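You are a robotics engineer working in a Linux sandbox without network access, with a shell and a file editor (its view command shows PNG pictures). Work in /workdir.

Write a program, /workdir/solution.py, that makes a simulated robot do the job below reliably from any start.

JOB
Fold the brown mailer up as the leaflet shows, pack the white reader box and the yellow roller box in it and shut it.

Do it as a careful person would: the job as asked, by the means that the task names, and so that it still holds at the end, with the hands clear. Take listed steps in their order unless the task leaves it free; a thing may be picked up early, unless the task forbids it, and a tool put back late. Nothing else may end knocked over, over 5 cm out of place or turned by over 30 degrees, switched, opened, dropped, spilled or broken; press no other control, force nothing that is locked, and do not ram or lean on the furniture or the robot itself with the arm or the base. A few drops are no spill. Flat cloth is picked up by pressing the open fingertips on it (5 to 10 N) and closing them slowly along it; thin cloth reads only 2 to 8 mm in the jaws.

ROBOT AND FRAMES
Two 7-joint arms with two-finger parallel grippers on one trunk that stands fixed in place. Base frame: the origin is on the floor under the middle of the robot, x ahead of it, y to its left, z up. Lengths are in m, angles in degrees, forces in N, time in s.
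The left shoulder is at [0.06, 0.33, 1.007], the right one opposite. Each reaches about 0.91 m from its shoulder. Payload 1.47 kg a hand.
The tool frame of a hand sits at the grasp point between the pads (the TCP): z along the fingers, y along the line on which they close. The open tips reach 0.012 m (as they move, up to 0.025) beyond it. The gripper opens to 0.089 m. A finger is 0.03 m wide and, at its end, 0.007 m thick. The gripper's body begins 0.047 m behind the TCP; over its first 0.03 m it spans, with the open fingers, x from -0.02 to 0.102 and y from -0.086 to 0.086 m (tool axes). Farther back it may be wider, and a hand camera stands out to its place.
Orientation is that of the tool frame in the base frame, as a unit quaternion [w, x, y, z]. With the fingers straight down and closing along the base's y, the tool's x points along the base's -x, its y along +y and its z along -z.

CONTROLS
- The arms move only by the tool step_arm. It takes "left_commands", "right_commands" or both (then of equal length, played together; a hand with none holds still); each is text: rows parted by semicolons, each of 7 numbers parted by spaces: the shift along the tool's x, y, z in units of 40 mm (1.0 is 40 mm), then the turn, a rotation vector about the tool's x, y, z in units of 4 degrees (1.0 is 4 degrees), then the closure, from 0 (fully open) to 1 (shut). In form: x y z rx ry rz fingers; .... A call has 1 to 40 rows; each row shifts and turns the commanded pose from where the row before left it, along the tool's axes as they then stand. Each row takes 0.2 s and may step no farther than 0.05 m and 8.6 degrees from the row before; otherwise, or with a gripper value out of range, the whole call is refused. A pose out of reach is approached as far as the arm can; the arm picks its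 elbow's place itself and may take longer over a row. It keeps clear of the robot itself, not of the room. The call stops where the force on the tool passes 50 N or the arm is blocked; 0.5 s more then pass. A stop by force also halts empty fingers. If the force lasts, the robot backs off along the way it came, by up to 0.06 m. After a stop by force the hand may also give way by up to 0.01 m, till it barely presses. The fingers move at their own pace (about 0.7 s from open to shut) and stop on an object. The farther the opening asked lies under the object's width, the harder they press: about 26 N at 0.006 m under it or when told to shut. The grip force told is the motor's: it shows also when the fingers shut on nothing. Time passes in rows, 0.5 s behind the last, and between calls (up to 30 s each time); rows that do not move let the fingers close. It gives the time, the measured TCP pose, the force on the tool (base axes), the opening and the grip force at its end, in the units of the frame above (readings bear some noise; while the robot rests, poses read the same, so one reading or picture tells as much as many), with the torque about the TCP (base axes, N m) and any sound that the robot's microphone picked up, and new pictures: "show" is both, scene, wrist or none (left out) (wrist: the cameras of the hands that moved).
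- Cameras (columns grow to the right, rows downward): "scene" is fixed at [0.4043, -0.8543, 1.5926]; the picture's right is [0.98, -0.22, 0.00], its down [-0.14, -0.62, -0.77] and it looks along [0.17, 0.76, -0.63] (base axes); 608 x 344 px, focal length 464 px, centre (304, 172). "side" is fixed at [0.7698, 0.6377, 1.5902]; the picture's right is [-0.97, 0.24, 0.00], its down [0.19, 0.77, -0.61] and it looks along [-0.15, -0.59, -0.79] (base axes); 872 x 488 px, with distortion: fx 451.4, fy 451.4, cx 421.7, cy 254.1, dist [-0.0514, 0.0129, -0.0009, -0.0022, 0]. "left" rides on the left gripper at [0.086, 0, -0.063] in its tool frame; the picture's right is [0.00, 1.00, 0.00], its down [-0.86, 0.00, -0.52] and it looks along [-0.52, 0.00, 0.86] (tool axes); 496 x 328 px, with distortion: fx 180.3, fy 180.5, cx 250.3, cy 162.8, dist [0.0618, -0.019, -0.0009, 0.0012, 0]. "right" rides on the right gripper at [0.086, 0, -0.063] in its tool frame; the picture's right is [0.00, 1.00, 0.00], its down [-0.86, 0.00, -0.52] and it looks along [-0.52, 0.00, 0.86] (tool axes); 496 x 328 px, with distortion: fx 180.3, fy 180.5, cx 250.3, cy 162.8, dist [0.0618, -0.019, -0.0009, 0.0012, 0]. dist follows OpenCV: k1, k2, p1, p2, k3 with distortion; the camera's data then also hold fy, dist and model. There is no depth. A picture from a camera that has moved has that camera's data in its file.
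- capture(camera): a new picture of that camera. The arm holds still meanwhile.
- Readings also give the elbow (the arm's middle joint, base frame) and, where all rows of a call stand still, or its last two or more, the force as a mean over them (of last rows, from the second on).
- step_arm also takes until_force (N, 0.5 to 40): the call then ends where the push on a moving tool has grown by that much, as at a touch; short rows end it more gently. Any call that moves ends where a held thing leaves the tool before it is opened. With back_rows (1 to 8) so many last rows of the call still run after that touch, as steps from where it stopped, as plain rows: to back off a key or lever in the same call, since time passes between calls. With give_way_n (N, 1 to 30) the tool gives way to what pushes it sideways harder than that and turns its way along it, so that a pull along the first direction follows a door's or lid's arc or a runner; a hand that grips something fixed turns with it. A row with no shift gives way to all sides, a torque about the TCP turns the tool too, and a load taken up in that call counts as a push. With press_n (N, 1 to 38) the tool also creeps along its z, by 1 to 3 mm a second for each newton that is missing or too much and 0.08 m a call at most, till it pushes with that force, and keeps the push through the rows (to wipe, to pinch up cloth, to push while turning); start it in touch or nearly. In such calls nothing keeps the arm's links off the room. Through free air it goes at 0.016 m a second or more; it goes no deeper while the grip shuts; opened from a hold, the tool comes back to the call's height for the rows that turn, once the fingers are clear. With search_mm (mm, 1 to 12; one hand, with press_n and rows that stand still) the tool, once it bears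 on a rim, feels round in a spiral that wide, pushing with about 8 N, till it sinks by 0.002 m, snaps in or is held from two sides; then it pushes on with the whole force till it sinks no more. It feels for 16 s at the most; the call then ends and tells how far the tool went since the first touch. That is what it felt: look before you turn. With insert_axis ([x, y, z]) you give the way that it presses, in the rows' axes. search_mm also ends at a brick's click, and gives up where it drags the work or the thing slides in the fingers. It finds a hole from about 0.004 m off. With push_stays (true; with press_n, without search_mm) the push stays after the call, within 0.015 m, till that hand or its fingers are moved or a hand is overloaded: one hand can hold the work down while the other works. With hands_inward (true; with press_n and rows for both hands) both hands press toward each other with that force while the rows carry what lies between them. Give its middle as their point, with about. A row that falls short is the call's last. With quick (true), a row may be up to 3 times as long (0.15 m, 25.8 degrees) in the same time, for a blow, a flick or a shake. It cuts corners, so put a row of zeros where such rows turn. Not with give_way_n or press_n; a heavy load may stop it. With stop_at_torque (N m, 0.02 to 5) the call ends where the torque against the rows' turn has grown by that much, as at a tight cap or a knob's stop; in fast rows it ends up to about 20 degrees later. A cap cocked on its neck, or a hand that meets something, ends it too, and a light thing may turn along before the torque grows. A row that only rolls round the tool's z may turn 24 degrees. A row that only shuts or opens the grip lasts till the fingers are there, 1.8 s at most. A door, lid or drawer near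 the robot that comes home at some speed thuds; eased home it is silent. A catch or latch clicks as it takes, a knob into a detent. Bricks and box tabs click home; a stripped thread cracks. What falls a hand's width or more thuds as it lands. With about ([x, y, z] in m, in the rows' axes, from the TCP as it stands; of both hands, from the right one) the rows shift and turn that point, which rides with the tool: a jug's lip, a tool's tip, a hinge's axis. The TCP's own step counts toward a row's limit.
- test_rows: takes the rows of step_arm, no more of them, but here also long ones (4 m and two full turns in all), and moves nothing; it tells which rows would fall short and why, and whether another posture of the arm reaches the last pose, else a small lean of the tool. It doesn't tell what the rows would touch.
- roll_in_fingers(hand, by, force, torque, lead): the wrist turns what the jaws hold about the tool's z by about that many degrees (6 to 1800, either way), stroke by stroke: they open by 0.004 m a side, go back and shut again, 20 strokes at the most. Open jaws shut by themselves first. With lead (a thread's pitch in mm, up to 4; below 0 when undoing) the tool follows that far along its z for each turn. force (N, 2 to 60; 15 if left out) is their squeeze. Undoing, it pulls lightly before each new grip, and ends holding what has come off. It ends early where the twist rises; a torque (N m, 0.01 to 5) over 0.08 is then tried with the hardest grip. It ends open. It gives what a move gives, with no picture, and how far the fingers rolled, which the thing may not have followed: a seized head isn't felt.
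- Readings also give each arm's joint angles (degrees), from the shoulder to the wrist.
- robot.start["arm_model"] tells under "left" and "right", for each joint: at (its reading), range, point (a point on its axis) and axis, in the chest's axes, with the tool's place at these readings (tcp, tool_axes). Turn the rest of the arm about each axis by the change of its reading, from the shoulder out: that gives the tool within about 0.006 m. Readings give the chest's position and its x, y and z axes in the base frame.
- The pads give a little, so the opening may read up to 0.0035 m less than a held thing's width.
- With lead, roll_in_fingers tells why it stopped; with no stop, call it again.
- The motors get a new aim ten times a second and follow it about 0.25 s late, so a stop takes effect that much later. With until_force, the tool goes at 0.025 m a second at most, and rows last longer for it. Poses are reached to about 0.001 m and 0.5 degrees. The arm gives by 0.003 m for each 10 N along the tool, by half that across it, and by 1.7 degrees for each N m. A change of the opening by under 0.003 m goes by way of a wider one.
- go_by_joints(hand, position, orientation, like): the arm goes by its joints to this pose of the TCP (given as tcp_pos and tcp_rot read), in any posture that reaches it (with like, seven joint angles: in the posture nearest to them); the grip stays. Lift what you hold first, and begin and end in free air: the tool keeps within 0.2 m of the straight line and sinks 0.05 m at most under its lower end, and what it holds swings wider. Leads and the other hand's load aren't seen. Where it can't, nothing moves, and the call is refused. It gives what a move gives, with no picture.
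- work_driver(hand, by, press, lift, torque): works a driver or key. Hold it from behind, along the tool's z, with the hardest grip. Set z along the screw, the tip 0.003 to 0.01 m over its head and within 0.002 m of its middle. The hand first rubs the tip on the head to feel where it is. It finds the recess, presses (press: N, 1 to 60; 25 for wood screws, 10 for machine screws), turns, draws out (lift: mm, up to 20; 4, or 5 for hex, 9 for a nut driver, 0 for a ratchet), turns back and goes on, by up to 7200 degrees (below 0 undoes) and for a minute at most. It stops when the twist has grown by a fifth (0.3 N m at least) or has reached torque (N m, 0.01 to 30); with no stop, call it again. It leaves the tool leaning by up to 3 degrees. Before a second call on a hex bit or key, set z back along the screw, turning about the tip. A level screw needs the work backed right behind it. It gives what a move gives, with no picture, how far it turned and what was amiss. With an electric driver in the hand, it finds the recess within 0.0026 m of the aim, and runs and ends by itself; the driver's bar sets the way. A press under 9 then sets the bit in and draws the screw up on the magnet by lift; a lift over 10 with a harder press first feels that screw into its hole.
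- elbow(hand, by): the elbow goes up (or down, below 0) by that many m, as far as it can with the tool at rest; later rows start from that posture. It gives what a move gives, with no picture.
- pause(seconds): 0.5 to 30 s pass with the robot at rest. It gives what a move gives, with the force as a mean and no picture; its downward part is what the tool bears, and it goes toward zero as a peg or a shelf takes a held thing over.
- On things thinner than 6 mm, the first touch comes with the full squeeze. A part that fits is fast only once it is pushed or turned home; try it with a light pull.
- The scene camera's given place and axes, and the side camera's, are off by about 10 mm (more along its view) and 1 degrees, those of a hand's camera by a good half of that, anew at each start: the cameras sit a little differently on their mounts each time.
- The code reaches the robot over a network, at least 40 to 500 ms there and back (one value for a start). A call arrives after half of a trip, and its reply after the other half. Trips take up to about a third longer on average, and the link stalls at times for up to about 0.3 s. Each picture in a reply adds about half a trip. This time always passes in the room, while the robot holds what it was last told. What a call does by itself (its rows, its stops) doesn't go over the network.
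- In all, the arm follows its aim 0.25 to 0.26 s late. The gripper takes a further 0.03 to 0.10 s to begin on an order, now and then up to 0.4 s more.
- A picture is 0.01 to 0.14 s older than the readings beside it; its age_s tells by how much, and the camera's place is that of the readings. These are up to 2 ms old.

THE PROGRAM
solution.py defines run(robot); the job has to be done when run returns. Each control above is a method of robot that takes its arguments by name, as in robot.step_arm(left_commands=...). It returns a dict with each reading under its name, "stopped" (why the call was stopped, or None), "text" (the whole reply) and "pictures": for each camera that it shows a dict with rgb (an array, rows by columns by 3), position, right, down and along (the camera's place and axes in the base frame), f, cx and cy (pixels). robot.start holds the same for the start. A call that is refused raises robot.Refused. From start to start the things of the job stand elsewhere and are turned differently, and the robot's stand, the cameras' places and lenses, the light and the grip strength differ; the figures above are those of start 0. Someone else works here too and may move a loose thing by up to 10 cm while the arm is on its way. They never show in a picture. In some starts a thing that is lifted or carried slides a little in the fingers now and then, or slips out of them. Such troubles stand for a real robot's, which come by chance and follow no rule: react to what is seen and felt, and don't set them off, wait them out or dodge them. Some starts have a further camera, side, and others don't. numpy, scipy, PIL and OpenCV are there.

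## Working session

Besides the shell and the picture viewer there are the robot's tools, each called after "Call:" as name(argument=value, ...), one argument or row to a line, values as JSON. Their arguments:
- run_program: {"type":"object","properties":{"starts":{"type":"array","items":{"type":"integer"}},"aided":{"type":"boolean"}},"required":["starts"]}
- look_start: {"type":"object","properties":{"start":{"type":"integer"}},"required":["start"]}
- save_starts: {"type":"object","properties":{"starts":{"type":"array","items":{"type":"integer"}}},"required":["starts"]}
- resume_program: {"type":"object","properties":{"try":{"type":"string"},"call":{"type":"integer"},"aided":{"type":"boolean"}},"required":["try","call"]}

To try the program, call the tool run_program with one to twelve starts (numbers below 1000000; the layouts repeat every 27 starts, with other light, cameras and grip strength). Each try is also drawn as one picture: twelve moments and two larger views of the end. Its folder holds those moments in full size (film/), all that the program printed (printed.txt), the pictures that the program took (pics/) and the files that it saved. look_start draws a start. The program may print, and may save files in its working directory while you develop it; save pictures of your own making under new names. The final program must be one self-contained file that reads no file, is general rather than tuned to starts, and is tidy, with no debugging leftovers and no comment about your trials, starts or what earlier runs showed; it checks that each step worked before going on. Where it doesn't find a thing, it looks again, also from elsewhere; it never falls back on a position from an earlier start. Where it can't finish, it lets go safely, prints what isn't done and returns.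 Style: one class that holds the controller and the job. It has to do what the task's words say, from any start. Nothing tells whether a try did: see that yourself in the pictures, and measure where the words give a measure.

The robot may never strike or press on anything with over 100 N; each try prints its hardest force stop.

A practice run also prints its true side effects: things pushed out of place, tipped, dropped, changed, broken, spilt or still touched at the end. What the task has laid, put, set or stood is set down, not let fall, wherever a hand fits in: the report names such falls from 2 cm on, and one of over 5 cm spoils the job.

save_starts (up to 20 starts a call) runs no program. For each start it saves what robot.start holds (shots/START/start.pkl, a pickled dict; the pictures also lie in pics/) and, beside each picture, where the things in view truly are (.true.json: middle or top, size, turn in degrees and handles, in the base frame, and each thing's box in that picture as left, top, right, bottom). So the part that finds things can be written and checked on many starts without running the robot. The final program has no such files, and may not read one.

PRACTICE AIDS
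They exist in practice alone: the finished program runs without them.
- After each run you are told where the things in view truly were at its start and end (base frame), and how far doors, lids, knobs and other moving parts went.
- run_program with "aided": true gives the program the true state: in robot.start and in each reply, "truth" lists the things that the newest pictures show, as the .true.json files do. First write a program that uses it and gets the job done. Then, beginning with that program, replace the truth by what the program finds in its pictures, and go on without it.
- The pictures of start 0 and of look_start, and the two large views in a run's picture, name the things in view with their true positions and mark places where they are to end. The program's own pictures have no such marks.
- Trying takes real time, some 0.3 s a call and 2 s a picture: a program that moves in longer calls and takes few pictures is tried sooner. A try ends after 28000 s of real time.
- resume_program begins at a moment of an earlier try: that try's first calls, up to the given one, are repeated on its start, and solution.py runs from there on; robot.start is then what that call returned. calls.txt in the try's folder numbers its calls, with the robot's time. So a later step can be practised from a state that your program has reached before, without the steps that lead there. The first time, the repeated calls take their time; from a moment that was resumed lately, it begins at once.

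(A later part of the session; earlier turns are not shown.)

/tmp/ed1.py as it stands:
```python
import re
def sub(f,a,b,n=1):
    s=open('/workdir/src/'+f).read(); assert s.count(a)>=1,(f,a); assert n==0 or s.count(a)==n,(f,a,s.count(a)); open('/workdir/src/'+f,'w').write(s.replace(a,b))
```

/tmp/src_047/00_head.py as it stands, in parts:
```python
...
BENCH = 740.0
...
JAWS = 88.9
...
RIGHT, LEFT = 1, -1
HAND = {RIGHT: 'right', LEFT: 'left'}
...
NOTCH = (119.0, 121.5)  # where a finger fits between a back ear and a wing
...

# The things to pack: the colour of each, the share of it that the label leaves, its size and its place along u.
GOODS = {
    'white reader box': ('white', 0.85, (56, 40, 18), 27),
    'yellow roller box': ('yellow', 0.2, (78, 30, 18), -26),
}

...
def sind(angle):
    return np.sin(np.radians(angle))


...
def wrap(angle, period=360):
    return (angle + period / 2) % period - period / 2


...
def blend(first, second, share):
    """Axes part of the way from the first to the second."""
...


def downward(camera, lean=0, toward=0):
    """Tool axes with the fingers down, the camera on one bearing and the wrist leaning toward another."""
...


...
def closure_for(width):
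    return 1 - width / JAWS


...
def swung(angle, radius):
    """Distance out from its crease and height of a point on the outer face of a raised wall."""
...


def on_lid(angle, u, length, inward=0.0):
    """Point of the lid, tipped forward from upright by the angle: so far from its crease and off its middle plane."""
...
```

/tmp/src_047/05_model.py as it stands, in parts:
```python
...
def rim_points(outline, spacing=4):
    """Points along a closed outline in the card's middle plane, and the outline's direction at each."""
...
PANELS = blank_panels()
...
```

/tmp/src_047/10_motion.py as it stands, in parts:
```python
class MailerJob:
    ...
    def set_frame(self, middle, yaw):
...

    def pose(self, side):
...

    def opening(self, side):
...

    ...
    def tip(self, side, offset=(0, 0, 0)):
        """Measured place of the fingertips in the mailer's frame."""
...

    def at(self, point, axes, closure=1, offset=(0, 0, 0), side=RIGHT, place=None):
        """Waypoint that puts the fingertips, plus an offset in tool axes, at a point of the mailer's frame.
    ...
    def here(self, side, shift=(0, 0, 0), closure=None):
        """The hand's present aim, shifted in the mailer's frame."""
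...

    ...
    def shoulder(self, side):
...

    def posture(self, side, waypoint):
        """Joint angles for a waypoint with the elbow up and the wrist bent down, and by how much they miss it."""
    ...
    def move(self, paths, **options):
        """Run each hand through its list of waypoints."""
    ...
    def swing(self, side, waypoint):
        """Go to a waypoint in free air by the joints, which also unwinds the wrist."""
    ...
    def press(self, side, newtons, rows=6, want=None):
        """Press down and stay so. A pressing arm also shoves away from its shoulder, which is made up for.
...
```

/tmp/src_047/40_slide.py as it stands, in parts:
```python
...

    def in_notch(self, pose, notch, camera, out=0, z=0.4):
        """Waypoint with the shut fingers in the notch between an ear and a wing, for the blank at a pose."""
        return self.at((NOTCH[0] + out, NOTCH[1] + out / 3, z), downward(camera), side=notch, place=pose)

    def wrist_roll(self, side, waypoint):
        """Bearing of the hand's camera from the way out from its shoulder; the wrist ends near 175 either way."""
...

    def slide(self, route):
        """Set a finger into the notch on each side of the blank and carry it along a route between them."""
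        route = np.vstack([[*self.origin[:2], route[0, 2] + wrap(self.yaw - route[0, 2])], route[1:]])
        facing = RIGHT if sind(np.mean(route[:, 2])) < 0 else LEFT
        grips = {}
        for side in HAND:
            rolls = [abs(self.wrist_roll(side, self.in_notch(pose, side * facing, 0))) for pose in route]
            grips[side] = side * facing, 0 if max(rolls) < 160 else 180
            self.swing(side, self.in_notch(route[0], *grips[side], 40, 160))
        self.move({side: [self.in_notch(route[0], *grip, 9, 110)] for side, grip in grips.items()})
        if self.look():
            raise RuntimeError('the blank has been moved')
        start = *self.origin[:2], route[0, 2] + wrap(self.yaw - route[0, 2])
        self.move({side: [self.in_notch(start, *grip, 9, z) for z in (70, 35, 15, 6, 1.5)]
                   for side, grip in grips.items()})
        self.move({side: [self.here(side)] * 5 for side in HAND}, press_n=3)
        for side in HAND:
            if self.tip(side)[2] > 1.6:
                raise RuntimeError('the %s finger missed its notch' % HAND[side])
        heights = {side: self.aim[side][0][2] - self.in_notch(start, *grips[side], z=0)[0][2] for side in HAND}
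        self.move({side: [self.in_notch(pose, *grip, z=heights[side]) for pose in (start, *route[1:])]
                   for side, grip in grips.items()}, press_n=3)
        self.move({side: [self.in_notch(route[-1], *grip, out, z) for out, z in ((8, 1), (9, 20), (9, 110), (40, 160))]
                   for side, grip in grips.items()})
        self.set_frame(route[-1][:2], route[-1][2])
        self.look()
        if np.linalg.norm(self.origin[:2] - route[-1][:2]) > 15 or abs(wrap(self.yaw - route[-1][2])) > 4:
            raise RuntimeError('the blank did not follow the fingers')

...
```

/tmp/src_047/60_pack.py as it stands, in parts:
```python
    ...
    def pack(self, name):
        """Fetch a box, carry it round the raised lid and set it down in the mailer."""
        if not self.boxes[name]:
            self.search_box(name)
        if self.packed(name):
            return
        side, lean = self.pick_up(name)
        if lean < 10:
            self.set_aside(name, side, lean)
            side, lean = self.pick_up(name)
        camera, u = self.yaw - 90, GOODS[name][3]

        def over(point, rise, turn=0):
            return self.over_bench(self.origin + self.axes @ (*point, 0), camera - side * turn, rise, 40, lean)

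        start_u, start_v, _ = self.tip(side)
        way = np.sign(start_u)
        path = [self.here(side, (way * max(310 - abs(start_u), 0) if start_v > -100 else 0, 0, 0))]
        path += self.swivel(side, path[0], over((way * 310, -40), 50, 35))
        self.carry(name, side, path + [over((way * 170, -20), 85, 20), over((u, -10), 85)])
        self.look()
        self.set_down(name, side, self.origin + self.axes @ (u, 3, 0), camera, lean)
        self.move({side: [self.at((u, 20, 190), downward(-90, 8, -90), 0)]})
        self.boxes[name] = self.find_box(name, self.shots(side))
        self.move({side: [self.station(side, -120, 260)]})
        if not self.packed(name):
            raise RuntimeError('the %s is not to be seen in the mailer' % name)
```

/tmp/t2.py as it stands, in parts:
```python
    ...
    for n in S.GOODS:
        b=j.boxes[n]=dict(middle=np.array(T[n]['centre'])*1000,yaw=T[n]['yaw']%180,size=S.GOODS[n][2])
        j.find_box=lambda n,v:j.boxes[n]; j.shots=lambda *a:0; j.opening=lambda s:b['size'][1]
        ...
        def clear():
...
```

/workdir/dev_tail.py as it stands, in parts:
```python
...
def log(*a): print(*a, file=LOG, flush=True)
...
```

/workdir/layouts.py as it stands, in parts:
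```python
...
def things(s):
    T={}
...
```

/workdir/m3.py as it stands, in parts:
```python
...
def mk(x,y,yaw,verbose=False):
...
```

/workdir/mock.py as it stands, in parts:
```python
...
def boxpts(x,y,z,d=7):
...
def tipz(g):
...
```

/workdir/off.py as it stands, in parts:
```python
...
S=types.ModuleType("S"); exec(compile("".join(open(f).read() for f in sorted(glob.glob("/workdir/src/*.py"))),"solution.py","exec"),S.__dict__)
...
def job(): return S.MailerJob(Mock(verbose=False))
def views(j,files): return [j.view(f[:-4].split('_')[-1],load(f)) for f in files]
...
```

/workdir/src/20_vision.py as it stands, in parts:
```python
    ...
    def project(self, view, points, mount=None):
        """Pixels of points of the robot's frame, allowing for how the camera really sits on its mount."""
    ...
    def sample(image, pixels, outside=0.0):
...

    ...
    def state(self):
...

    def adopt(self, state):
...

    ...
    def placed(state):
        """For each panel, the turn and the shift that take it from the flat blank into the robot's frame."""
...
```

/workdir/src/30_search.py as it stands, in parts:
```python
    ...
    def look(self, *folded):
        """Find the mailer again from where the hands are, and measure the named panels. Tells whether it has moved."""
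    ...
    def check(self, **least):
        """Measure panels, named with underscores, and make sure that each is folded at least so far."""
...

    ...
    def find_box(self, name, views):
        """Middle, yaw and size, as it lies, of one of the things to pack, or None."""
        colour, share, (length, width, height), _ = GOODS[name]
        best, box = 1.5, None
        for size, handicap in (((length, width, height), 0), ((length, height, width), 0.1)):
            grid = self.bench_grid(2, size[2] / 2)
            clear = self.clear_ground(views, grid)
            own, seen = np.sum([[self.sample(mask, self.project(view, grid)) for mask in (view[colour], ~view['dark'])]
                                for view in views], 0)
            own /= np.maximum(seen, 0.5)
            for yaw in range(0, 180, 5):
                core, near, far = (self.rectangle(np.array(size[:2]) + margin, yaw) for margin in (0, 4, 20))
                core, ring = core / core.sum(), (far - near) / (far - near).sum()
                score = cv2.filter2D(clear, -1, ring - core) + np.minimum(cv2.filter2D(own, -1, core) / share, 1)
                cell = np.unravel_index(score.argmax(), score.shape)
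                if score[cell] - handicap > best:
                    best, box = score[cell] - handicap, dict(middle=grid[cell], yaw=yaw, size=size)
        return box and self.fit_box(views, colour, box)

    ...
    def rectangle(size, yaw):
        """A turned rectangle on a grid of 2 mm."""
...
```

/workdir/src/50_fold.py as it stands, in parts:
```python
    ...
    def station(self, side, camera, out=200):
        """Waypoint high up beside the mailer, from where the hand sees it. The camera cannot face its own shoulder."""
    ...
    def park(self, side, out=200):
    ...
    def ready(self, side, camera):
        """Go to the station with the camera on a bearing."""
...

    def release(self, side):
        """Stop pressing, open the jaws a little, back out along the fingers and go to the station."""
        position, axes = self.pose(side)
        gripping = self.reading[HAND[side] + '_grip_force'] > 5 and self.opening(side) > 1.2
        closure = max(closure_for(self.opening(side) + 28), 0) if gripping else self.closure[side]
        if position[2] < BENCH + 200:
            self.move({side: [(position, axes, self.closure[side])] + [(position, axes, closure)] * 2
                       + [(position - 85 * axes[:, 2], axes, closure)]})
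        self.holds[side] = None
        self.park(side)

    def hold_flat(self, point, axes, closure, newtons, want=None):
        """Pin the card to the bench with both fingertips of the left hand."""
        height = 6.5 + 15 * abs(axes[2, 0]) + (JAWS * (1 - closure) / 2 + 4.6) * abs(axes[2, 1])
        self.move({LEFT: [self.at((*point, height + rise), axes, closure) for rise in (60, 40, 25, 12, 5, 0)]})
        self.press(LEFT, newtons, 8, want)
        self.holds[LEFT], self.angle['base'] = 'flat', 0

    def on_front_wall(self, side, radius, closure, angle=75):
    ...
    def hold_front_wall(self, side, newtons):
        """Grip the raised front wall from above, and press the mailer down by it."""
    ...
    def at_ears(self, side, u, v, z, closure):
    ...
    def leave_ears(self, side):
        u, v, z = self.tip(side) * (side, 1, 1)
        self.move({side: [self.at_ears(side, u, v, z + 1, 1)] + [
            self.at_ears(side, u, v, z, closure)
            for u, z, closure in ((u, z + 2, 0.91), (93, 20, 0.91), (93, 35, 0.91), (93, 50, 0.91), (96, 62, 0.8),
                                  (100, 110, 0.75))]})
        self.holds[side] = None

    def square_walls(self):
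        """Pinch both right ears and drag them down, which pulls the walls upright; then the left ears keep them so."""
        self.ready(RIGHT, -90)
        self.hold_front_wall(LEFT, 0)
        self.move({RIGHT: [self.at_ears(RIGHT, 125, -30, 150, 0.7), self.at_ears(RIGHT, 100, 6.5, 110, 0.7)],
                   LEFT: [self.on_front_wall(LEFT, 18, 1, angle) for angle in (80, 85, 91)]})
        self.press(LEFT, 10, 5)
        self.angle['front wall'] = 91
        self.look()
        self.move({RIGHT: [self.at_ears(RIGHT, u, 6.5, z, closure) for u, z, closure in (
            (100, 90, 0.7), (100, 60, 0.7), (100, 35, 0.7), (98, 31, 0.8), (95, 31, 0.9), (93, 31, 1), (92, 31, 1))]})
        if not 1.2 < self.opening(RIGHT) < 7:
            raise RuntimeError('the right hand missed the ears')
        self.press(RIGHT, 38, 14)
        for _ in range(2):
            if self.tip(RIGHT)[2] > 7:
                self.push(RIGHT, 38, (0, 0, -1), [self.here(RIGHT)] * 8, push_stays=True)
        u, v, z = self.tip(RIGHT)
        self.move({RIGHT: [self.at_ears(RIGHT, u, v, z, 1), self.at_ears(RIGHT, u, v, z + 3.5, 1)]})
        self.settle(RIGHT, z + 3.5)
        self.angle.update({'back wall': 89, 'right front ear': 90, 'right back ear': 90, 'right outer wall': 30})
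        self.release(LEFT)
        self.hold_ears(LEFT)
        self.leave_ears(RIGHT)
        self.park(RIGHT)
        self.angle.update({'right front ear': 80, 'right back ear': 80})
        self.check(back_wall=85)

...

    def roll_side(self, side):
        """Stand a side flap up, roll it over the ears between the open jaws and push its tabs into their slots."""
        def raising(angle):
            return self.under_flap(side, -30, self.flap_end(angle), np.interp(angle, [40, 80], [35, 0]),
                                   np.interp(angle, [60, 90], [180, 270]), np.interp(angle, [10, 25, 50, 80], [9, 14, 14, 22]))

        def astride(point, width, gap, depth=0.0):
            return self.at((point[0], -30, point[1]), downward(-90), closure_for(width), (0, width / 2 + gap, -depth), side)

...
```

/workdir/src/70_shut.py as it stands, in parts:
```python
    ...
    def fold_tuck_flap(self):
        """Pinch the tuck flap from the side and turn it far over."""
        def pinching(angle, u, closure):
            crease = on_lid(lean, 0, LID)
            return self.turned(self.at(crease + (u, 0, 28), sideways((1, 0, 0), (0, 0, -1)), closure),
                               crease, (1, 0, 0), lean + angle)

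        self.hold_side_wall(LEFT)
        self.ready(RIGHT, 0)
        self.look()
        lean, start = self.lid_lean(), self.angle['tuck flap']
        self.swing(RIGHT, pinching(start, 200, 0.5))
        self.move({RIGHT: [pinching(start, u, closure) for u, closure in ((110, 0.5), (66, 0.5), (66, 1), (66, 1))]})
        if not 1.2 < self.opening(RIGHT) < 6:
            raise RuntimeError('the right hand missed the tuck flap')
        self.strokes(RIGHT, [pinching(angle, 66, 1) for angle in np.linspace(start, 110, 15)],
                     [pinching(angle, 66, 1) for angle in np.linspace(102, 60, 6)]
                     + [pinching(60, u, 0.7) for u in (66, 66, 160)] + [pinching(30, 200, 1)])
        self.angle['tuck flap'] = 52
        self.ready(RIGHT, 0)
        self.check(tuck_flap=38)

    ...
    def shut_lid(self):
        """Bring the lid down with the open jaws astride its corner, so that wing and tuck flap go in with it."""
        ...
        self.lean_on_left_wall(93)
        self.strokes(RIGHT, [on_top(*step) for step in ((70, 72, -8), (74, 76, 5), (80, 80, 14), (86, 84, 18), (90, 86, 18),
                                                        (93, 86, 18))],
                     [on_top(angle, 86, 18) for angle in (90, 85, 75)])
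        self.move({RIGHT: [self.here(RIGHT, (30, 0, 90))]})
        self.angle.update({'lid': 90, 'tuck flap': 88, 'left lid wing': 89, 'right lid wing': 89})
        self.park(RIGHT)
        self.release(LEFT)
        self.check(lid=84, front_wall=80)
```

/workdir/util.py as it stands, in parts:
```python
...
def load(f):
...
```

```bash
cd /workdir; python lg.py 049_start7 255 335 all | cut -c1-200 | head -30; grep -A22 "hold_ears:1129" runs/049_start7/raw.txt | cut -c1-260 | grep -v -E "joint|elbow|chest|_rot|right_"
```

```text
265 square_wa:1095 R(200 -30 210)o0 L(-48 -62 19)o3 F1,-1,3 G22,25 fw75 lfe75 low41 lbe78 bw61 rfe74 row42 rbe74
267 square_wa:1095
270 square_wa:1097 R(100 6 110)o27 L(-48 -56 20)o3 G0,25 fw91 lfe86 low34 rfe86 row36
271 square_wa:1099 L(-48 -56 20)o3 F1,1,8
 LOOK square_walls:1101 q0.93 err [-0.6 -0.2] -0.3 at 487 -21 -90.3 tilt 0 bw64/61 rfe77/86 lfe78/86 low41/34 
274 square_wa:1102 R(93 6 30)o3 F3,-1,2 G25,25 rbe92 rfe92
278 square_wa:1106 R(92 4 6)o4 F4,-6,29 L(-48 -56 20)o3 F-3,2,12 lfe88 bw85
278 square_wa:1111 R(96 1 7)o3 F-1,4,2 L(-48 -57 20)o4 F-2,-2,13 rfe90 row30 lfe86
279 square_wa:1112 R(97 -1 7)o3 F-2,5,0 L(-48 -58 19)o4 F-1,-2,9 rbe90
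280 square_wa:1112 R(98 -2 8)o3 F-2,4,0
281 square_wa:1112
283 release:861 R(98 -3 11)o3 L(-49 -58 103)o32 G26,0
285 release:864 L(-200 -31 212)o32
290 hold_ears:1123 L(-200 -32 210)o32
293 hold_ears:1124 L(-99 2 112)o27
 LOOK hold_ears:1125 q0.88 err [-1.5 1.8] 0.5 at 482 -22 -90.5 tilt 0 lfe78/85 
296 hold_ears:1126 R(97 2 10)o3 L(-92 1 10)o10 lbe88 lfe88
298 hold_ears:1128 L(-91 2 5)o8 F-1,0,19 low9
299 hold_ears:1129 L(-90 2 6)o3 F-2,-2,22 G25,25 lfe93 lbe93 low21
302 leave_ear:1087 R(105 -4 104)o22 G0,25 rfe85 rbe76
304 square_wa:1117 R(199 -28 210)o22
 LOOK square_walls:1119 q0.95 err [-1.5 0.6] 0.3 at 480 -25 -91.7 tilt 0 *bw86/85 
299.1 hold_ears:1129 clock: 299.1
left_tcp_pos: [0.48, 0.0682, 0.77]
left_force: [-2.4, 2.4, 21.8]
left_mean force: [-2.24, 2.39, 22.44]
left_still pressing with: 22
left_moment: [-0.18, 0.07, 0.01]
left_opening: 0.0033
left_grip_force: 25.4
```

```bash
cd /workdir; cat > /tmp/r1.py <<'EOF'
from off import *
j=job()
for lean in (0,5,10,15,20):
    o=[]
    for z in (0,110,160):
        for d in range(640,860,5):
            sh=j.shoulder(1); p=np.array([sh[0]+d*.9,sh[1]+d*.436,740+z])
            ax=S.downward(-90,lean,206); w=(p-ax[:,2]*24,ax,1)
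            if j.posture(1,w)[1]>1: o.append(d-5); break
    print(lean,o)
for s in range(27):
    m=things(s)['brown mailer']; pose=(m['centre'][0]*1000,m['centre'][1]*1000,m['yaw'])
    f=1 if S.sind(pose[2])<0 else -1
    d=[int(np.linalg.norm((j.in_notch(pose,h*f,0)[0]-j.shoulder(h))[:2])) for h in (1,-1)]
    if max(d)>640: print(s,d,end='; ')
EOF
PYTHONPATH=$PYTHONPATH:/workdir python /tmp/r1.py; echo; python lg.py 048_start1 690 820 nolook | cut -c1-160 | head -40;  python lg.py 048_start1 690 820 look | grep LOOK
```

```text
0 [725, 715, 705]
5 [745, 740, 730]
10 [770, 760, 755]
15 [790, 785, 775]
20 [810, 810, 800]
0 [727, 585]; 4 [650, 591]; 7 [479, 680]; 11 [671, 550]; 12 [527, 652]; 15 [651, 543]; 17 [584, 673]; 19 [619, 646]; 20 [660, 446]; 22 [654, 534]; 26 [700, 656]; 
710 lean_on_l:1415 L(-98 -3 64)o0 F-1,-1,14
714 shut_lid:1447 R(79 12 101)o51 F1,2,5 rlw97 llw95 lid33
716 shut_lid:1447 R(80 5 90)o48 F0,1,4
718 shut_lid:1447 R(50 -40 116)o89 F2,2,2 L(-99 -4 62)o0 F-4,-0,14 llw92 rlw88 lid49
720 shut_lid:1447 R(45 -22 98)o45 F1,-3,2 tf117 lid53
722 shut_lid:1447 R(44 -28 84)o47 F-0,1,3 tf113 lid63
724 lean_on_l:1413 L(-109 -6 58)o0 llw88
726 lean_on_l:1415 L(-109 -6 56)o0 F-1,-1,14
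728 shut_lid:1456 R(30 -61 71)o58 F1,0,5 lid91 tf88
731 shut_lid:1459 R(60 -60 186)o57 bw91
== TROUBLE RuntimeError('the lid stands at only 83 degrees') 
748 lean_on_l:1415 L(-99 -3 63)o0 F-1,-1,13
763 lean_on_l:1415 L(-109 -6 58)o0 F-2,0,13
766 shut_lid:1456 R(30 -61 71)o58 F1,-0,3
767 shut_lid:1456 R(31 -57 96)o58 L(-108 -6 58)o0 F-1,-1,16
== TROUBLE RuntimeError('the lid stands at only 82 degrees') 
785 lean_on_l:1415 L(-99 -2 63)o0 F-1,-0,13
796 shut_lid:1447 R(44 -19 98)o45 L(-99 -2 63)o0 F-1,-0,16
802 lean_on_l:1415 L(-108 -6 58)o0 F-1,-0,15
804 shut_lid:1456 R(30 -61 70)o58 F-1,1,3
== TROUBLE RuntimeError('the lid stands at only 84 degrees') 
 LOOK shut_lid:1443 q0.94 err [-0.4 0.6] -0.2 at 399 -58 -92.2 tilt 0 *lid-0/ llw82/80 lwt85/82 liw95/97 
 LOOK shut_lid:1463 q0.96 err [-0.1 0.6] 0.2 at 396 -59 -93.8 tilt 0 *fw86/ *lid83/ lwt85/82 liw95/97 
 LOOK shut_lid:1443 q0.93 err [0.1 0.5] 0.1 at 395 -59 -93.9 tilt 0 *lid84/ lwt85/82 liw95/97 
 LOOK shut_lid:1463 q0.93 err [-0. 0.6] 0.2 at 396 -59 -93.8 tilt 0 *fw86/ *lid82/ lwt85/82 
 LOOK shut_lid:1443 q0.90 err [0.2 0.8] 0.1 at 396 -59 -93.9 tilt 0 *lid83/ lwt85/82 
 LOOK shut_lid:1463 q0.91 err [-0.7 0.7] 0.1 at 396 -59 -93.9 tilt 0 *fw85/ *lid84/ lwt85/82 
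```

```bash
cd /workdir; grep -B1 "LOOK shut_lid:1463" runs/048_start1/log.txt | head -1 | cut -c1-30; python lk.py 048_start1@735; for s in 1 3 6 8; do grep -o " fw[0-9]*" runs/048_start$s/log.txt | uniq | tail -12 | tr '\n' ' '; echo; done; grep "STAGE 16" runs/048_start8/log.txt;  python lg.py 048_start8 570 655 | cut -c1-160 | head -34
```

```text
 736.1 release:864 R [200.8 -2
shut_lid 736.1 True 0.9592233009708738 421_right.png {'left wall top': (85, 82), 'left inner wall': (95, 97)}
 fw90  fw91  fw92  fw91  fw90  fw89  fw86  fw90  fw86  fw90  fw86  fw85 
 fw75  fw91  fw92  fw91  fw90  fw89  fw90  fw89  fw90  fw89  fw88  fw87 
 fw74  fw72  fw75  fw74  fw76  fw72  fw75  fw91  fw92  fw91  fw90  fw89 
 fw72  fw74  fw75  fw74  fw90  fw91  fw92  fw91  fw90  fw91  fw90  fw89 
== STAGE 16 shut the lid 561.0
 LOOK shut_lid:1443 q0.97 err [ 0.9 -0.1] -0.4 at 375 -15 -88.4 tilt 0 *lid-1/ rlw77/82 llw76/79 lwt85/82 
582 lean_on_l:1415 L(-99 -1 64)o0 F-1,-2,15
586 shut_lid:1447 R(79 13 99)o50 F1,2,4 rlw96 llw93 lid32
588 shut_lid:1447 R(80 5 88)o48 F-0,1,4
592 shut_lid:1447 R(59 -45 113)o89 F22,-10,9 L(-112 4 61)o0 F-27,4,15 rlw88 lfe91 lid40
593 shut_lid:1447 R(45 -19 96)o42 L(-102 1 63)o0 F-8,1,16 rlw86 tf150 lid32 liw96
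596 shut_lid:1447 R(42 -26 84)o45 F-1,2,5 llw96 rlw88 lid46
597 lean_on_l:1413 L(-109 -7 61)o0 llw88
599 lean_on_l:1415 L(-110 -6 60)o0 F-1,-2,15
602 shut_lid:1456 R(31 -42 87)o86 F7,18,14 lid53 tf113
603 shut_lid:1456 R(31 -48 103)o66 F4,11,7 lid48 tf117
604 shut_lid:1459 R(43 -59 133)o58 F1,1,4 L(-111 -7 55)o0 F-1,-1,9 lwt91 llw85 liw88 tf93 rlw83 lid29 rwt92 riw87
 !! stopped in row 3 (right hand): the held thing left the tool; the commanded pose is now the measured one 
606 shut_lid:1459 R(61 -59 185)o58 L(-111 -7 55)o0 F-3,-2,16 tf87 bw91
 LOOK shut_lid:1463 q0.95 err [0.3 0.3] -0.1 at 334 -12 -106.1 tilt 0 *fw88/ *lid28/28 rlw89/82 rwt85/92 riw95/87 llw89/83 lwt85/91 liw95/88 
== TROUBLE RuntimeError('the lid stands at only 28 degrees') 
 LOOK shut_lid:1443 q0.96 err [0.4 0.2] 0.0 at 334 -12 -106.0 tilt 0 *lid28/28 rlw89/82 rwt85/92 riw95/87 llw89/83 lwt85/91 
621 lean_on_l:1413 L(-99 -1 67)o0 llw95 lid27
623 lean_on_l:1415 L(-100 -1 63)o0 F-1,0,14 llw92
628 shut_lid:1447 R(80 13 96)o50 rlw95 llw94 lid36
630 shut_lid:1447 R(80 4 87)o46 F0,3,2 rlw97
632 shut_lid:1447 R(50 -40 115)o89 F2,3,0 rlw88 lid50
634 shut_lid:1447 R(45 -20 98)o43 F1,-1,3 tf120
636 shut_lid:1447 R(45 -27 81)o45 F0,2,3 llw96 tf115 lid65
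638 lean_on_l:1413 L(-107 -6 60)o0 llw89
640 lean_on_l:1415 L(-108 -6 58)o0 F-1,-1,16
642 shut_lid:1456 R(31 -60 70)o58 F2,2,4 tf89 lid91
 LOOK shut_lid:1463 q0.99 err [0.7 0.3] 0.2 at 333 -13 -106.8 tilt 0 *fw90/ *lid86/ rwt85/92 riw95/87 lwt85/91 liw95/88 
```

View /workdir/v/a.png

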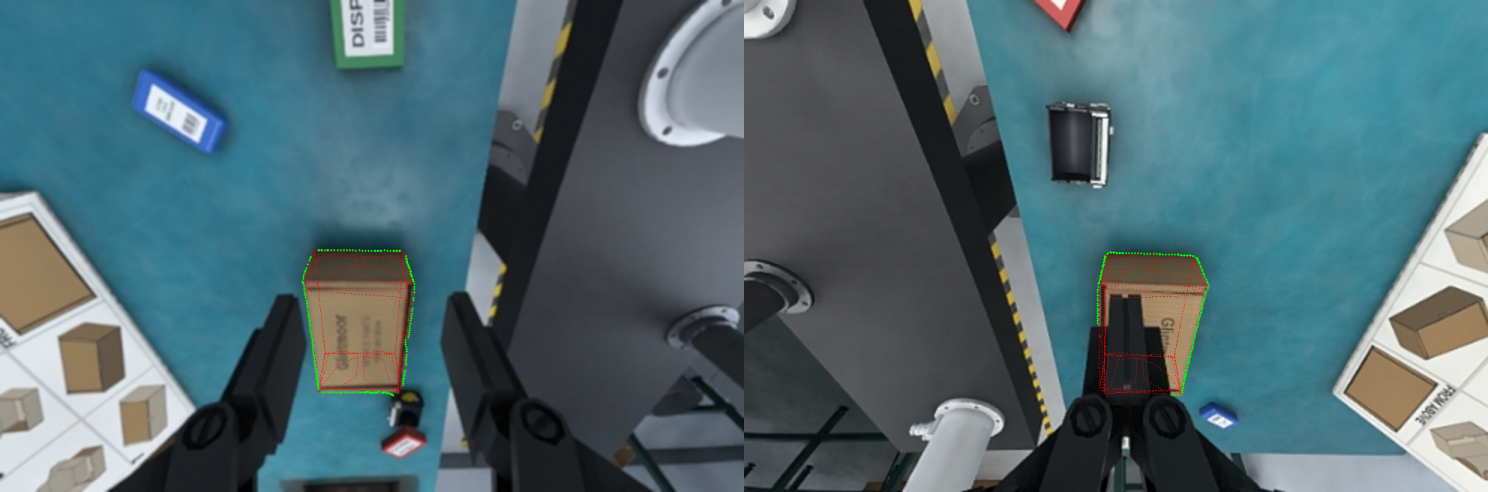

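```bash
cd /workdir; cat m3.py; cat > /tmp/r2.py <<'EOF'
import sys; sys.path.insert(0,'/workdir')
from m3 import *
for pose in ((375,-15,-88.4),(399,-58,-92),(450,15,-91),(420,36,-88)):
    j,r=mk(*pose); j.angle.update({n:90 for n in S.PANELS if 'wall' in n or 'ear' in n})
    r.log.clear(); j.shut_lid()
    print(pose,[(l[0][-4:],int(l[1][0]),int(l[1][1])) for l in r.log if min(l[1][:2])<30])
    l=min(r.log,key=lambda l:min(l[1][:2])); print({h:q.round() for h,q in l[3].items()})
EOF
python /tmp/r2.py; grep -A12 "^59[12]\.[0-9] shut_lid" runs/048_start8/log.txt | head -3 | cut -c1-200
```

```text
import sys; from off import *
from mock import Mock
def mk(x,y,yaw,verbose=False):
    r=Mock(verbose=verbose); j=S.MailerJob(r); j.set_frame((x,y),yaw)
    j.look=lambda *a:False; j.check=lambda **k:None
    j.opening=lambda s:(j.reading[S.HAND[s]+'_opening']*1000 if j.closure[s]<1 else 9 if sys._getframe(1).f_code.co_name in('latch','hold_side_wall') else 3)
    j.settle=lambda *a:None
    n=j.note
    def note(r): n(r); j.clicks+=1
    j.note=note
    for s in S.HAND: j.swing(s,j.station(s,0))
    r.log.clear(); return j,r
ST=[('fold_front_wall',),('start_back_crease',),('fold_back_wall',),('fold_ears',1),('fold_ears',-1),('raise_side',-1),('raise_side',1),('square_walls',),('roll_right_side',),('roll_left_side',),('fold_tuck_flap',),('fold_wing',1),('fold_wing',-1),('shut_lid',)]
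def go(a,verbose=False):
    j,r=mk(*a,verbose); out=[]
    for n,*k in ST:
        r.log.clear(); t=r.t; getattr(j,n)(*k)
        e=max(r.log,key=lambda l:l[2]); c=min(r.log,key=lambda l:min(l[1][:2])); x=min(min(l[1][4:]) for l in r.log)
        if e[2]>.001: out.append('IK%.0f@%s'%(e[2]*1000,e[0]))
        if min(c[1][:2])<8: out.append('C%.0f@%s'%(min(c[1][:2]),c[0]))
        if x<215: out.append('X%.0f@%s'%(x,n))
    return a,round(r.t),out
if __name__=='__main__':
    if len(sys.argv)>1: print(go(tuple(map(float,sys.argv[1:4])),len(sys.argv)>4))
(375, -15, -88.4) []
{'left': array([ 30.,  -6.,  -0., 154.,  57.,  28.,  71.]), 'right': array([ 41.,   4.,  -0., 130.,  13.,  60., 121.])}
(399, -58, -92) []
{'left': array([ 32.,   3.,  -0., 144.,  55.,  30.,  72.]), 'right': array([ 35.,   2.,  -0., 132.,  12.,  60., 119.])}
(450, 15, -91) []
{'left': array([ 18.,   5.,  -0., 141.,  49.,  36.,  66.]), 'right': array([ 38.,  19.,   0., 115.,  13.,  61., 122.])}
(420, 36, -88) []
{'left': array([ 18.,  -2.,  -0., 149.,  52.,  34.,  66.]), 'right': array([ 42.,  18.,   0., 117.,  13.,  60., 122.])}
```

```bash
cd /workdir; for s in 048_start1 048_start3 048_start6 048_start8 047_start2 047_start25; do grep "LOOK fold_tuck_flap" runs/$s/log.txt | tail -1 | grep -o "\*tf[^ ]*"; grep -E "shut_lid:14(47|[0-9][0-9]) R \[ *(4[0-9]|5[0-9]|60)\.[0-9]* +-[34][0-9]" runs/$s/log.txt | head -1 | sed -E 's/L \[[^]]*\] [0-9]+ F\[[^]]*\]//; s/ +/ /g' | grep -o -E "^.{60}|lid[0-9]+|tf[0-9]+|rlw[0-9]+" | tr '\n' ' '; echo; done
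cat > /tmp/r3.py <<'EOF'
import sys; sys.path.insert(0,'/workdir')
from off import *
from mock import hand, boxpts, tipz
from scipy.spatial import cKDTree
from matplotlib.path import Path
EOF
cat > geo.py <<'EOF'
from off import *
from mock import boxpts, tipz
from scipy.spatial import cKDTree
def fill(name,d=1.5):
    o=np.array(S.PANELS[name][3],np.float32); lo,hi=o.min(0),o.max(0)
    g=np.stack(np.meshgrid(np.arange(lo[0],hi[0],d),np.arange(lo[1],hi[1],d)),-1).reshape(-1,2)
    g=np.array([p for p in g if cv2.pointPolygonTest(o,(float(p[0]),float(p[1])),False)>=0])
    return np.vstack([np.c_[g,np.full(len(g),1.5)],S.rim_points(o,1)[0]])
F={}
def card(j,st,name):
    if name not in F: F[name]=fill(name)
    t,s=j.placed(st)[name]; return F[name]@t.T+s
def finger(g,s):
    w=44.45*(1-g); t=tipz(g)*1000
    return np.vstack([boxpts((-15,15),(w,w+4.6),(t-7.5,t),1.5),boxpts((-15,15),(w,w+11.5),(t-41,t-7.5),1.5)])*[1,s,1]
def dense(path,n=8):
    for a,b in zip(path,path[1:]):
        for k in np.arange(n)/n: yield a[0]+(b[0]-a[0])*k,S.blend(a[1],b[1],k),a[2]+(b[2]-a[2])*k
    yield path[-1]
def gap(w,s,tree): return tree.query(finger(w[2],s)@w[1].T+w[0])[0].min()-1.5
EOF
cat > /tmp/r3.py <<'EOF'
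from geo import *
j=job(); j.set_frame((450,0),-90); on_lid,downward,closure_for=S.on_lid,S.downward,S.closure_for
def at_wing(angle, length, u, width, gap=0):
    axes = downward(40, 22, 0); point = on_lid(angle, u - width * axes[0, 1], length, -1.3 - gap)
    return j.at(point, axes, closure_for(width), (-15, -width / 2, 0))
def at_corner(length, u, width, axes): return j.at(on_lid(54, u, length, -1.3), axes, closure_for(width), (-15, -width / 2, 0))
def test(path):
  for lid,tf in ((49,52),(47,44)):
    st=j.state(); st.update({n:90 for n in S.PANELS if 'wall' in n or 'ear' in n}); st.update({'lid':lid,'tuck flap':tf,'right lid wing':88,'left lid wing':90})
    T={n:cKDTree(card(j,st,n)) for n in ('tuck flap','lid','right lid wing')}
    D=list(dense(path,4))
    for n,t in T.items(): print(lid,tf,n[:5],'f2',[int(round(gap(w,1,t))) for w in D])
    print('      f1 lid',[int(round(gap(w,-1,T['lid']))) for w in D])
if __name__=='__main__':
  test([at_wing(54,56,84,48),at_corner(60, 55, 70, downward(40, 18, 10)), at_corner(66, 55, 88, downward(35, 14, 60)), at_corner(68, 50, 88, downward(18, 15, 90)), at_corner(68, 35, 88, downward(0, 15, 90))])
EOF
PYTHONPATH=$PYTHONPATH:/workdir python /tmp/r3.py
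```

```text
*tf48/54
 718.3 shut_lid:1447 R [ 49.8 -39.6 115.5] 89 F[2.1 2.5 1.7] tf53 rlw88 lid49 
*tf42/55
 604.8 shut_lid:1447 R [ 51.7 -38.8 114.1] 89 F[2.8 1.6 2.5] tf54 rlw88 lid50 
*tf52/53
 585.2 shut_lid:1447 R [ 50.4 -40.1 115.2] 89 F[1.7 2.8 2.1] tf52 rlw88 lid50 
*tf55/55
 591.5 shut_lid:1447 R [ 59.3 -44.9 112.9] 89 F[22.1 -9.5 8. rlw88 lid40 
*tf42/54
 575.1 shut_lid:1430 R [ 51.6 -40.1 116.8] 89 F[2.1 2.3 2.4] tf52 rlw88 lid48 
*tf48/55
 612.0 shut_lid:1430 R [ 52. -39.3 115.2] 88 F[2.7 1.5 3.3]  tf54 rlw88 lid49 
49 52 tuck  f2 [20, 21, 23, 25, 27, 26, 25, 25, 25, 19, 12, 7, 4, 1, 0, 1, 2]
49 52 lid f2 [14, 17, 21, 25, 29, 31, 34, 37, 41, 40, 39, 40, 41, 42, 45, 48, 51]
49 52 right f2 [-1, -1, 2, 5, 10, 16, 23, 30, 37, 38, 39, 41, 43, 44, 47, 52, 58]
      f1 lid [-1, -1, -1, -1, -1, -1, -1, -1, -1, -1, -1, -1, -1, -1, -1, -1, -1]
47 44 tuck  f2 [21, 23, 25, 27, 29, 28, 27, 26, 26, 19, 13, 7, 3, 0, -1, -1, 1]
47 44 lid f2 [16, 20, 23, 27, 31, 33, 36, 39, 43, 41, 41, 42, 43, 44, 46, 50, 53]
47 44 right f2 [-1, -1, 2, 5, 10, 16, 23, 30, 37, 38, 39, 41, 44, 45, 47, 52, 58]
      f1 lid [-1, -1, -1, -1, -1, -1, -1, -1, -1, -1, -1, -1, -1, -1, -1, -1, -1]
```

```bash
cd /workdir; cat > /tmp/e1.py <<'EOF'
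exec(open('/tmp/ed1.py').read())
sub('30_search.py',"""            own, seen = np.sum([[self.sample(mask, self.project(view, grid)) for mask in (view[colour], ~view['dark'])]
                                for view in views], 0)
            own /= np.maximum(seen, 0.5)
""","""            own, lit, dark = np.sum([[self.sample(mask, self.project(view, grid))
                                      for mask in (view[colour], ~view['dark'], view['dark'])] for view in views], 0)
            own /= np.maximum(lit + 0.5 * dark, 0.5)
""")
# ---- squaring
s=open('/workdir/src/50_fold.py').read()
a=s.index("    def square_walls("); b=s.index("    def roll_side(")
s=s[:a]+'''    def pinch_ears(self, side, v, z):
        """Come down astride the tips of two ears, and pinch them."""
        self.move({side: [self.at_ears(side, 102, v, height, 0.6) for height in (90, 60, z + 8, z)]
                   + [self.at_ears(side, u, v, z, closure) for u, closure in ((100, 0.7), (98, 0.8), (95, 0.9), (93, 1), (92, 1))]})
        if not 1.2 < self.opening(side) < 7:
            raise RuntimeError('the %s hand missed the ears' % HAND[side])
        self.holds[side] = 'ears'
        self.angle.update({HAND[side] + ' front ear': 92, HAND[side] + ' back ear': 92})

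    def square_walls(self):
        """Pinch both right ears and drag them down, which pulls the back wall up; the left ears finish that and keep it."""
        self.ready(RIGHT, -90)
        self.hold_front_wall(LEFT, 0)
        self.move({RIGHT: [self.at_ears(RIGHT, 125, -30, 150, 0.6), self.at_ears(RIGHT, 102, 6.5, 110, 0.6)],
                   LEFT: [self.on_front_wall(LEFT, 18, 1, angle) for angle in (80, 85, 91)]})
        self.press(LEFT, 10, 5)
        self.angle.update({'front wall': 91, 'right front ear': 86, 'left front ear': 86})
        self.look('back wall')
        self.pinch_ears(RIGHT, 6.5, swung(self.angle['back wall'] + 90, 52)[1] + 4)
        self.move({RIGHT: [self.at_ears(RIGHT, 92, v, z, 1) for v, z in ((4, 25), (1.5, 19), (-0.5, 13), (-2, 7), (-2, 2))]})
        self.angle.update({'back wall': 86, 'right outer wall': 35, 'left back ear': 84, 'left outer wall': 35})
        self.release(LEFT)
        self.ready(LEFT, -90)
        self.move({LEFT: [self.at_ears(LEFT, 110, -50, 140, 0.6), self.at_ears(LEFT, 102, 1, 110, 0.6)]})
        self.check(back_wall=76)
        self.pinch_ears(LEFT, 2, 18)
        self.leave_ears(RIGHT)
        self.move({LEFT: [self.at_ears(LEFT, 91, 1, z, 1) for z in (14, 9, 4)]})
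        self.press(LEFT, 26)
        self.park(RIGHT)
        self.angle['back wall'] = 90
        self.check(back_wall=86)

'''+s[b:]
s=s.replace("""        self.holds[side] = None

    def pinch_ears""","""        self.holds[side] = None
        self.angle.update({HAND[side] + ' front ear': 85, HAND[side] + ' back ear': 80})

    def pinch_ears""")
s=s.replace("""(u, z + 2, 0.91), (93, 20, 0.91), (93, 35, 0.91)""","""(u, z + 2, 0.91), (93, 22, 0.91), (93, 36, 0.91)""")
a=s.index("    def release("); b=s.index("    def hold_flat(")
s=s[:a]+'''    def release(self, side):
        """Stop pressing, open the jaws a little, back out along the fingers and go to the station."""
        position, axes = self.pose(side)
        if self.opening(side) > JAWS * (1 - self.closure[side]) + 1.2:
            width = min(self.opening(side) + 28, JAWS)
            self.move({side: [(position, axes, self.closure[side])] + [(position, axes, closure_for(width))] * 2})
            if self.opening(side) < width - 14:
                self.move({side: [(position, axes, closure_for(min(width + 10, JAWS)))] * 4})
        if position[2] < BENCH + 200:
            self.move({side: [(position - back * axes[:, 2], axes, self.closure[side]) for back in (0, 85)]})
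        self.holds[side] = None
        self.park(side)

'''+s[b:]
open('/workdir/src/50_fold.py','w').write(s)
# ---- lid
sub('70_shut.py',"tuck_flap=38","tuck_flap=28")
sub('70_shut.py',"""at_corner(66, 55, 88, downward(35, 14, 60)),
                      at_corner(68, 50, 88, downward(18, 15, 90)), at_corner(68, 35, 88, downward(0, 15, 90))],""",
"""at_corner(66, 55, 88, downward(35, 20, 68)),
                      at_corner(68, 50, 88, downward(18, 25, 90)), at_corner(68, 35, 88, downward(0, 25, 90))],""")
sub('70_shut.py',"""        self.check(lid=84, front_wall=80)""","""        self.move({side: [self.here(side, closure=0)] * 3 for side in HAND})
        self.check(lid=76)""")
# ---- slide
sub('40_slide.py','''    def in_notch(self, pose, notch, camera, out=0, z=0.4):
        """Waypoint with the shut fingers in the notch between an ear and a wing, for the blank at a pose."""
        return self.at((NOTCH[0] + out, NOTCH[1] + out / 3, z), downward(camera), side=notch, place=pose)
''','''    def in_notch(self, pose, notch, camera, lean=0, out=0, z=0.4):
        """Waypoint with the shut fingers in the notch between an ear and a wing, for the blank at a pose."""
        point = NOTCH[0] + out, NOTCH[1] + out / 3, z + 4.6 * abs(sind(lean))
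        return self.at(point, downward(camera, lean, -90), side=notch, place=pose)
''')
sub('40_slide.py','''            rolls = [abs(self.wrist_roll(side, self.in_notch(pose, side * facing, 0))) for pose in route]
            grips[side] = side * facing, 0 if max(rolls) < 160 else 180
            self.swing(side, self.in_notch(route[0], *grips[side], 40, 160))
''','''            waypoints = [self.in_notch(pose, side * facing, 0) for pose in route]
            roll = max(abs(self.wrist_roll(side, waypoint)) for waypoint in waypoints)
            reach = max(np.linalg.norm((waypoint[0] - self.shoulder(side))[:2]) for waypoint in waypoints)
            grips[side] = side * facing, 0 if roll < 160 else 180, facing * np.clip((reach - 670) / 4.5, 0, 14)
            self.swing(side, self.in_notch(route[0], *grips[side], 30, 150))
''')
sub('40_slide.py',"if self.tip(side)[2] > 1.6:","if min(self.tip(side, (0, edge, 0))[2] for edge in (-4.6, 4.6)) > 1.6:")
sub('40_slide.py',"(9, 110), (40, 160))","(9, 110), (30, 150))")
sub('40_slide.py',"""        route = np.vstack([[*self.origin[:2], route[0, 2] + wrap(self.yaw - route[0, 2])], route[1:]])
""","")
EOF
python /tmp/e1.py
sed -i 's/downward(35, 14, 60)/downward(35,20,68)/; s/downward(18, 15, 90)/downward(18,25,90)/; s/downward(0, 15, 90)/downward(0,25,90)/' /tmp/r3.py; PYTHONPATH=$PYTHONPATH:/workdir python /tmp/r3.py | grep tuck; python /tmp/r2.py | grep -v left
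python - <<'EOF'
s=open('/workdir/m3.py').read()
s=s.replace("j.look=lambda *a:False;","j.look=lambda *a:j.angle.update({n:max(j.angle[n],20) for n in a if n=='front wall' and j.holds[-1]});")
open('/workdir/m3.py','w').write(s)
EOF
python m3.py 470 20 -90; cat > /tmp/b2.py <<'EOF'
from off import *
import os,re,inspect
for d in sys.argv[1:]:
    j=job(); s=int(d.split('start')[1]); d='runs/'+d
    b,e,r,st,mount=pickle.load(open(d+'/route.pkl','rb')); j.mount=mount; j.adopt(st)
    fs=sorted(f for f in glob.glob(d+'/pics/*.png') if not '000_' in f)
    V=views(j,fs[:8]); T=things(s); fb=j.fit_box
    def fit_box(*a): j.score=sys._getframe(1).f_locals['best']; return fb(*a)
    j.fit_box=fit_box
    for n in S.GOODS:
        t=T[n]; out=d[5:]+' '+n[:5]
        for v in [V]+[[v] for v in V]:
            b=j.find_box(n,v)
            out+=' -' if b is None else ' %.2f:%.0f'%(j.score,np.linalg.norm((b['middle']-np.array(t['centre'])*1000)[:2]))
        print(out,flush=True)
EOF
PYTHONPATH=$PYTHONPATH:/workdir timeout 300 python /tmp/b2.py 048_start0 048_start7
```

```text
49 52 tuck  f2 [20, 21, 23, 25, 27, 26, 25, 24, 25, 18, 12, 9, 11, 11, 11, 12, 14]
47 44 tuck  f2 [21, 23, 25, 27, 29, 28, 27, 26, 26, 19, 12, 6, 3, 1, 1, 1, 3]
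(375, -15, -88.4) []
(399, -58, -92) []
(450, 15, -91) []
(420, 36, -88) []
((470.0, 20.0, -90.0), 489, ['C7@strokes:338', 'X156@fold_front_wall'])
048_start0 white 1.80:1 1.71:7 1.73:1 1.74:3 - - - - 1.55:3
048_start0 yello 1.59:169 1.55:0 1.54:2 - 1.55:1 - - 1.56:7 -
048_start7 white 1.91:0 1.79:1 1.69:1 1.89:1 - - - - 1.60:4
048_start7 yello 1.63:0 1.57:0 1.59:2 - 1.58:0 - - 1.57:21 -
```

```bash
cd /workdir; cat > /tmp/e1.py <<'EOF'
exec(open('/tmp/ed1.py').read())
s=open('/workdir/src/30_search.py').read()
a=s.index("            own, lit, dark = np.sum("); b=s.index("                cell = np.unravel_index(score.argmax(), score.shape)\n                if score[cell] - handicap")
s=s[:a]+"""            own, pale, lit, dark = np.sum([[self.sample(mask, self.project(view, grid)) for mask in (
                view[colour], view[colour] | view['white'], ~view['dark'], view['dark'])] for view in views], 0)
            own, pale = np.array([own / share, pale / 0.7]) / np.maximum(lit + 0.5 * dark, 0.5)
            for yaw in range(0, 180, 5):
                core, near, far = (self.rectangle(np.array(size[:2]) + margin, yaw) for margin in (0, 4, 20))
                core, ring = core / core.sum(), (far - near) / (far - near).sum()
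                likeness = np.minimum(cv2.filter2D(own, -1, core), cv2.filter2D(pale, -1, core))
                score = cv2.filter2D(clear, -1, ring - core) + np.minimum(likeness, 1)
"""+s[b:]
s=s.replace("best, box = 1.5, None","best, box = 1.4, None")
open('/workdir/src/30_search.py','w').write(s)
EOF
python /tmp/e1.py; (PYTHONPATH=$PYTHONPATH:/workdir timeout 500 python /tmp/b2.py 048_start0 048_start1 048_start6 044_start20 > /tmp/o1 & PYTHONPATH=$PYTHONPATH:/workdir timeout 500 python /tmp/b2.py 048_start3 048_start8 044_start5 047_start13 > /tmp/o2; wait); cat /tmp/o1 /tmp/o2
```

```text
048_start0 white 1.80:1 1.71:7 1.73:1 1.74:3 1.47:556 - - - 1.55:3
048_start0 yello 1.56:1 1.55:0 1.54:2 - 1.55:1 - - 1.56:1 -
048_start1 white 1.95:1 1.69:4 1.66:3 1.81:1 1.48:397 1.90:1 - 1.64:0 1.57:9
048_start1 yello 1.90:1 1.75:1 1.74:1 - 1.70:1 1.57:0 1.71:1 - 1.69:1
048_start6 white 1.95:2 1.80:1 1.71:2 1.95:2 1.41:531 1.45:518 1.49:522 1.79:0 1.68:10
048_start6 yello 1.49:0 - 1.57:2 - 1.44:2 - 1.60:1 - -
044_start20 white 1.91:1 1.83:3 1.74:2 1.85:3 1.42:537 1.87:1 - 1.45:208 1.52:551
044_start20 yello 1.62:1 1.57:1 1.57:1 - 1.55:1 - 1.48:1 - -
048_start3 white 1.88:2 1.76:2 1.68:4 1.76:2 1.48:486 1.51:348 1.50:947 - 1.58:1
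048_start3 yello 1.83:1 1.60:1 1.54:1 1.41:540 1.64:1 1.48:2 1.55:1 1.56:1 1.76:1
048_start8 white 1.85:0 1.73:2 1.74:2 1.78:0 1.48:451 1.68:1 - - 1.54:453
048_start8 yello 1.87:1 1.56:2 1.58:1 - 1.61:1 - 1.82:1 1.57:1 -
044_start5 white 1.92:1 1.71:1 1.67:9 1.87:1 1.41:474 - - 1.69:3 1.70:2
044_start5 yello 1.65:1 1.58:2 1.55:1 - 1.58:0 - - 1.56:2 -
047_start13 white 1.91:0 1.77:2 1.73:1 1.84:1 1.49:398 1.78:1 - - 1.53:399
047_start13 yello 1.75:1 1.58:1 1.58:1 - 1.56:1 - 1.65:2 - -
```

```bash
cd /workdir; cat > /tmp/e1.py <<'EOF'
exec(open('/tmp/ed1.py').read())
sub('00_head.py',"""# The things to pack: the colour of each, the share of it that the label leaves, its size and its place along u.
GOODS = {
    'white reader box': ('white', 0.85, (56, 40, 18), 27),
    'yellow roller box': ('yellow', 0.2, (78, 30, 18), -26),
}""","""# The things to pack: the colour of each, the share of it that the label leaves, how well a find must match
# (2 is perfect), its size, and its place in the mailer along u.
GOODS = {
    'white reader box': dict(colour='white', share=0.85, match=1.6, size=(56, 40, 18), u=27),
    'yellow roller box': dict(colour='yellow', share=0.2, match=1.43, size=(78, 30, 18), u=-26),
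}""")
sub('30_search.py',"""        colour, share, (length, width, height), _ = GOODS[name]
        best, box = 1.4, None
""","""        colour, share, (length, width, height) = (GOODS[name][key] for key in ('colour', 'share', 'size'))
        best, box = GOODS[name]['match'], None
""")
sub('60_pack.py',"GOODS[name][3]","GOODS[name]['u']")
EOF
python /tmp/e1.py; sed -i "s/S.GOODS\[n\]\[2\]/S.GOODS[n]['size']/" /tmp/t2.py; python build.py 99 3; python -c "import solution"
```

```text
(no output)
```

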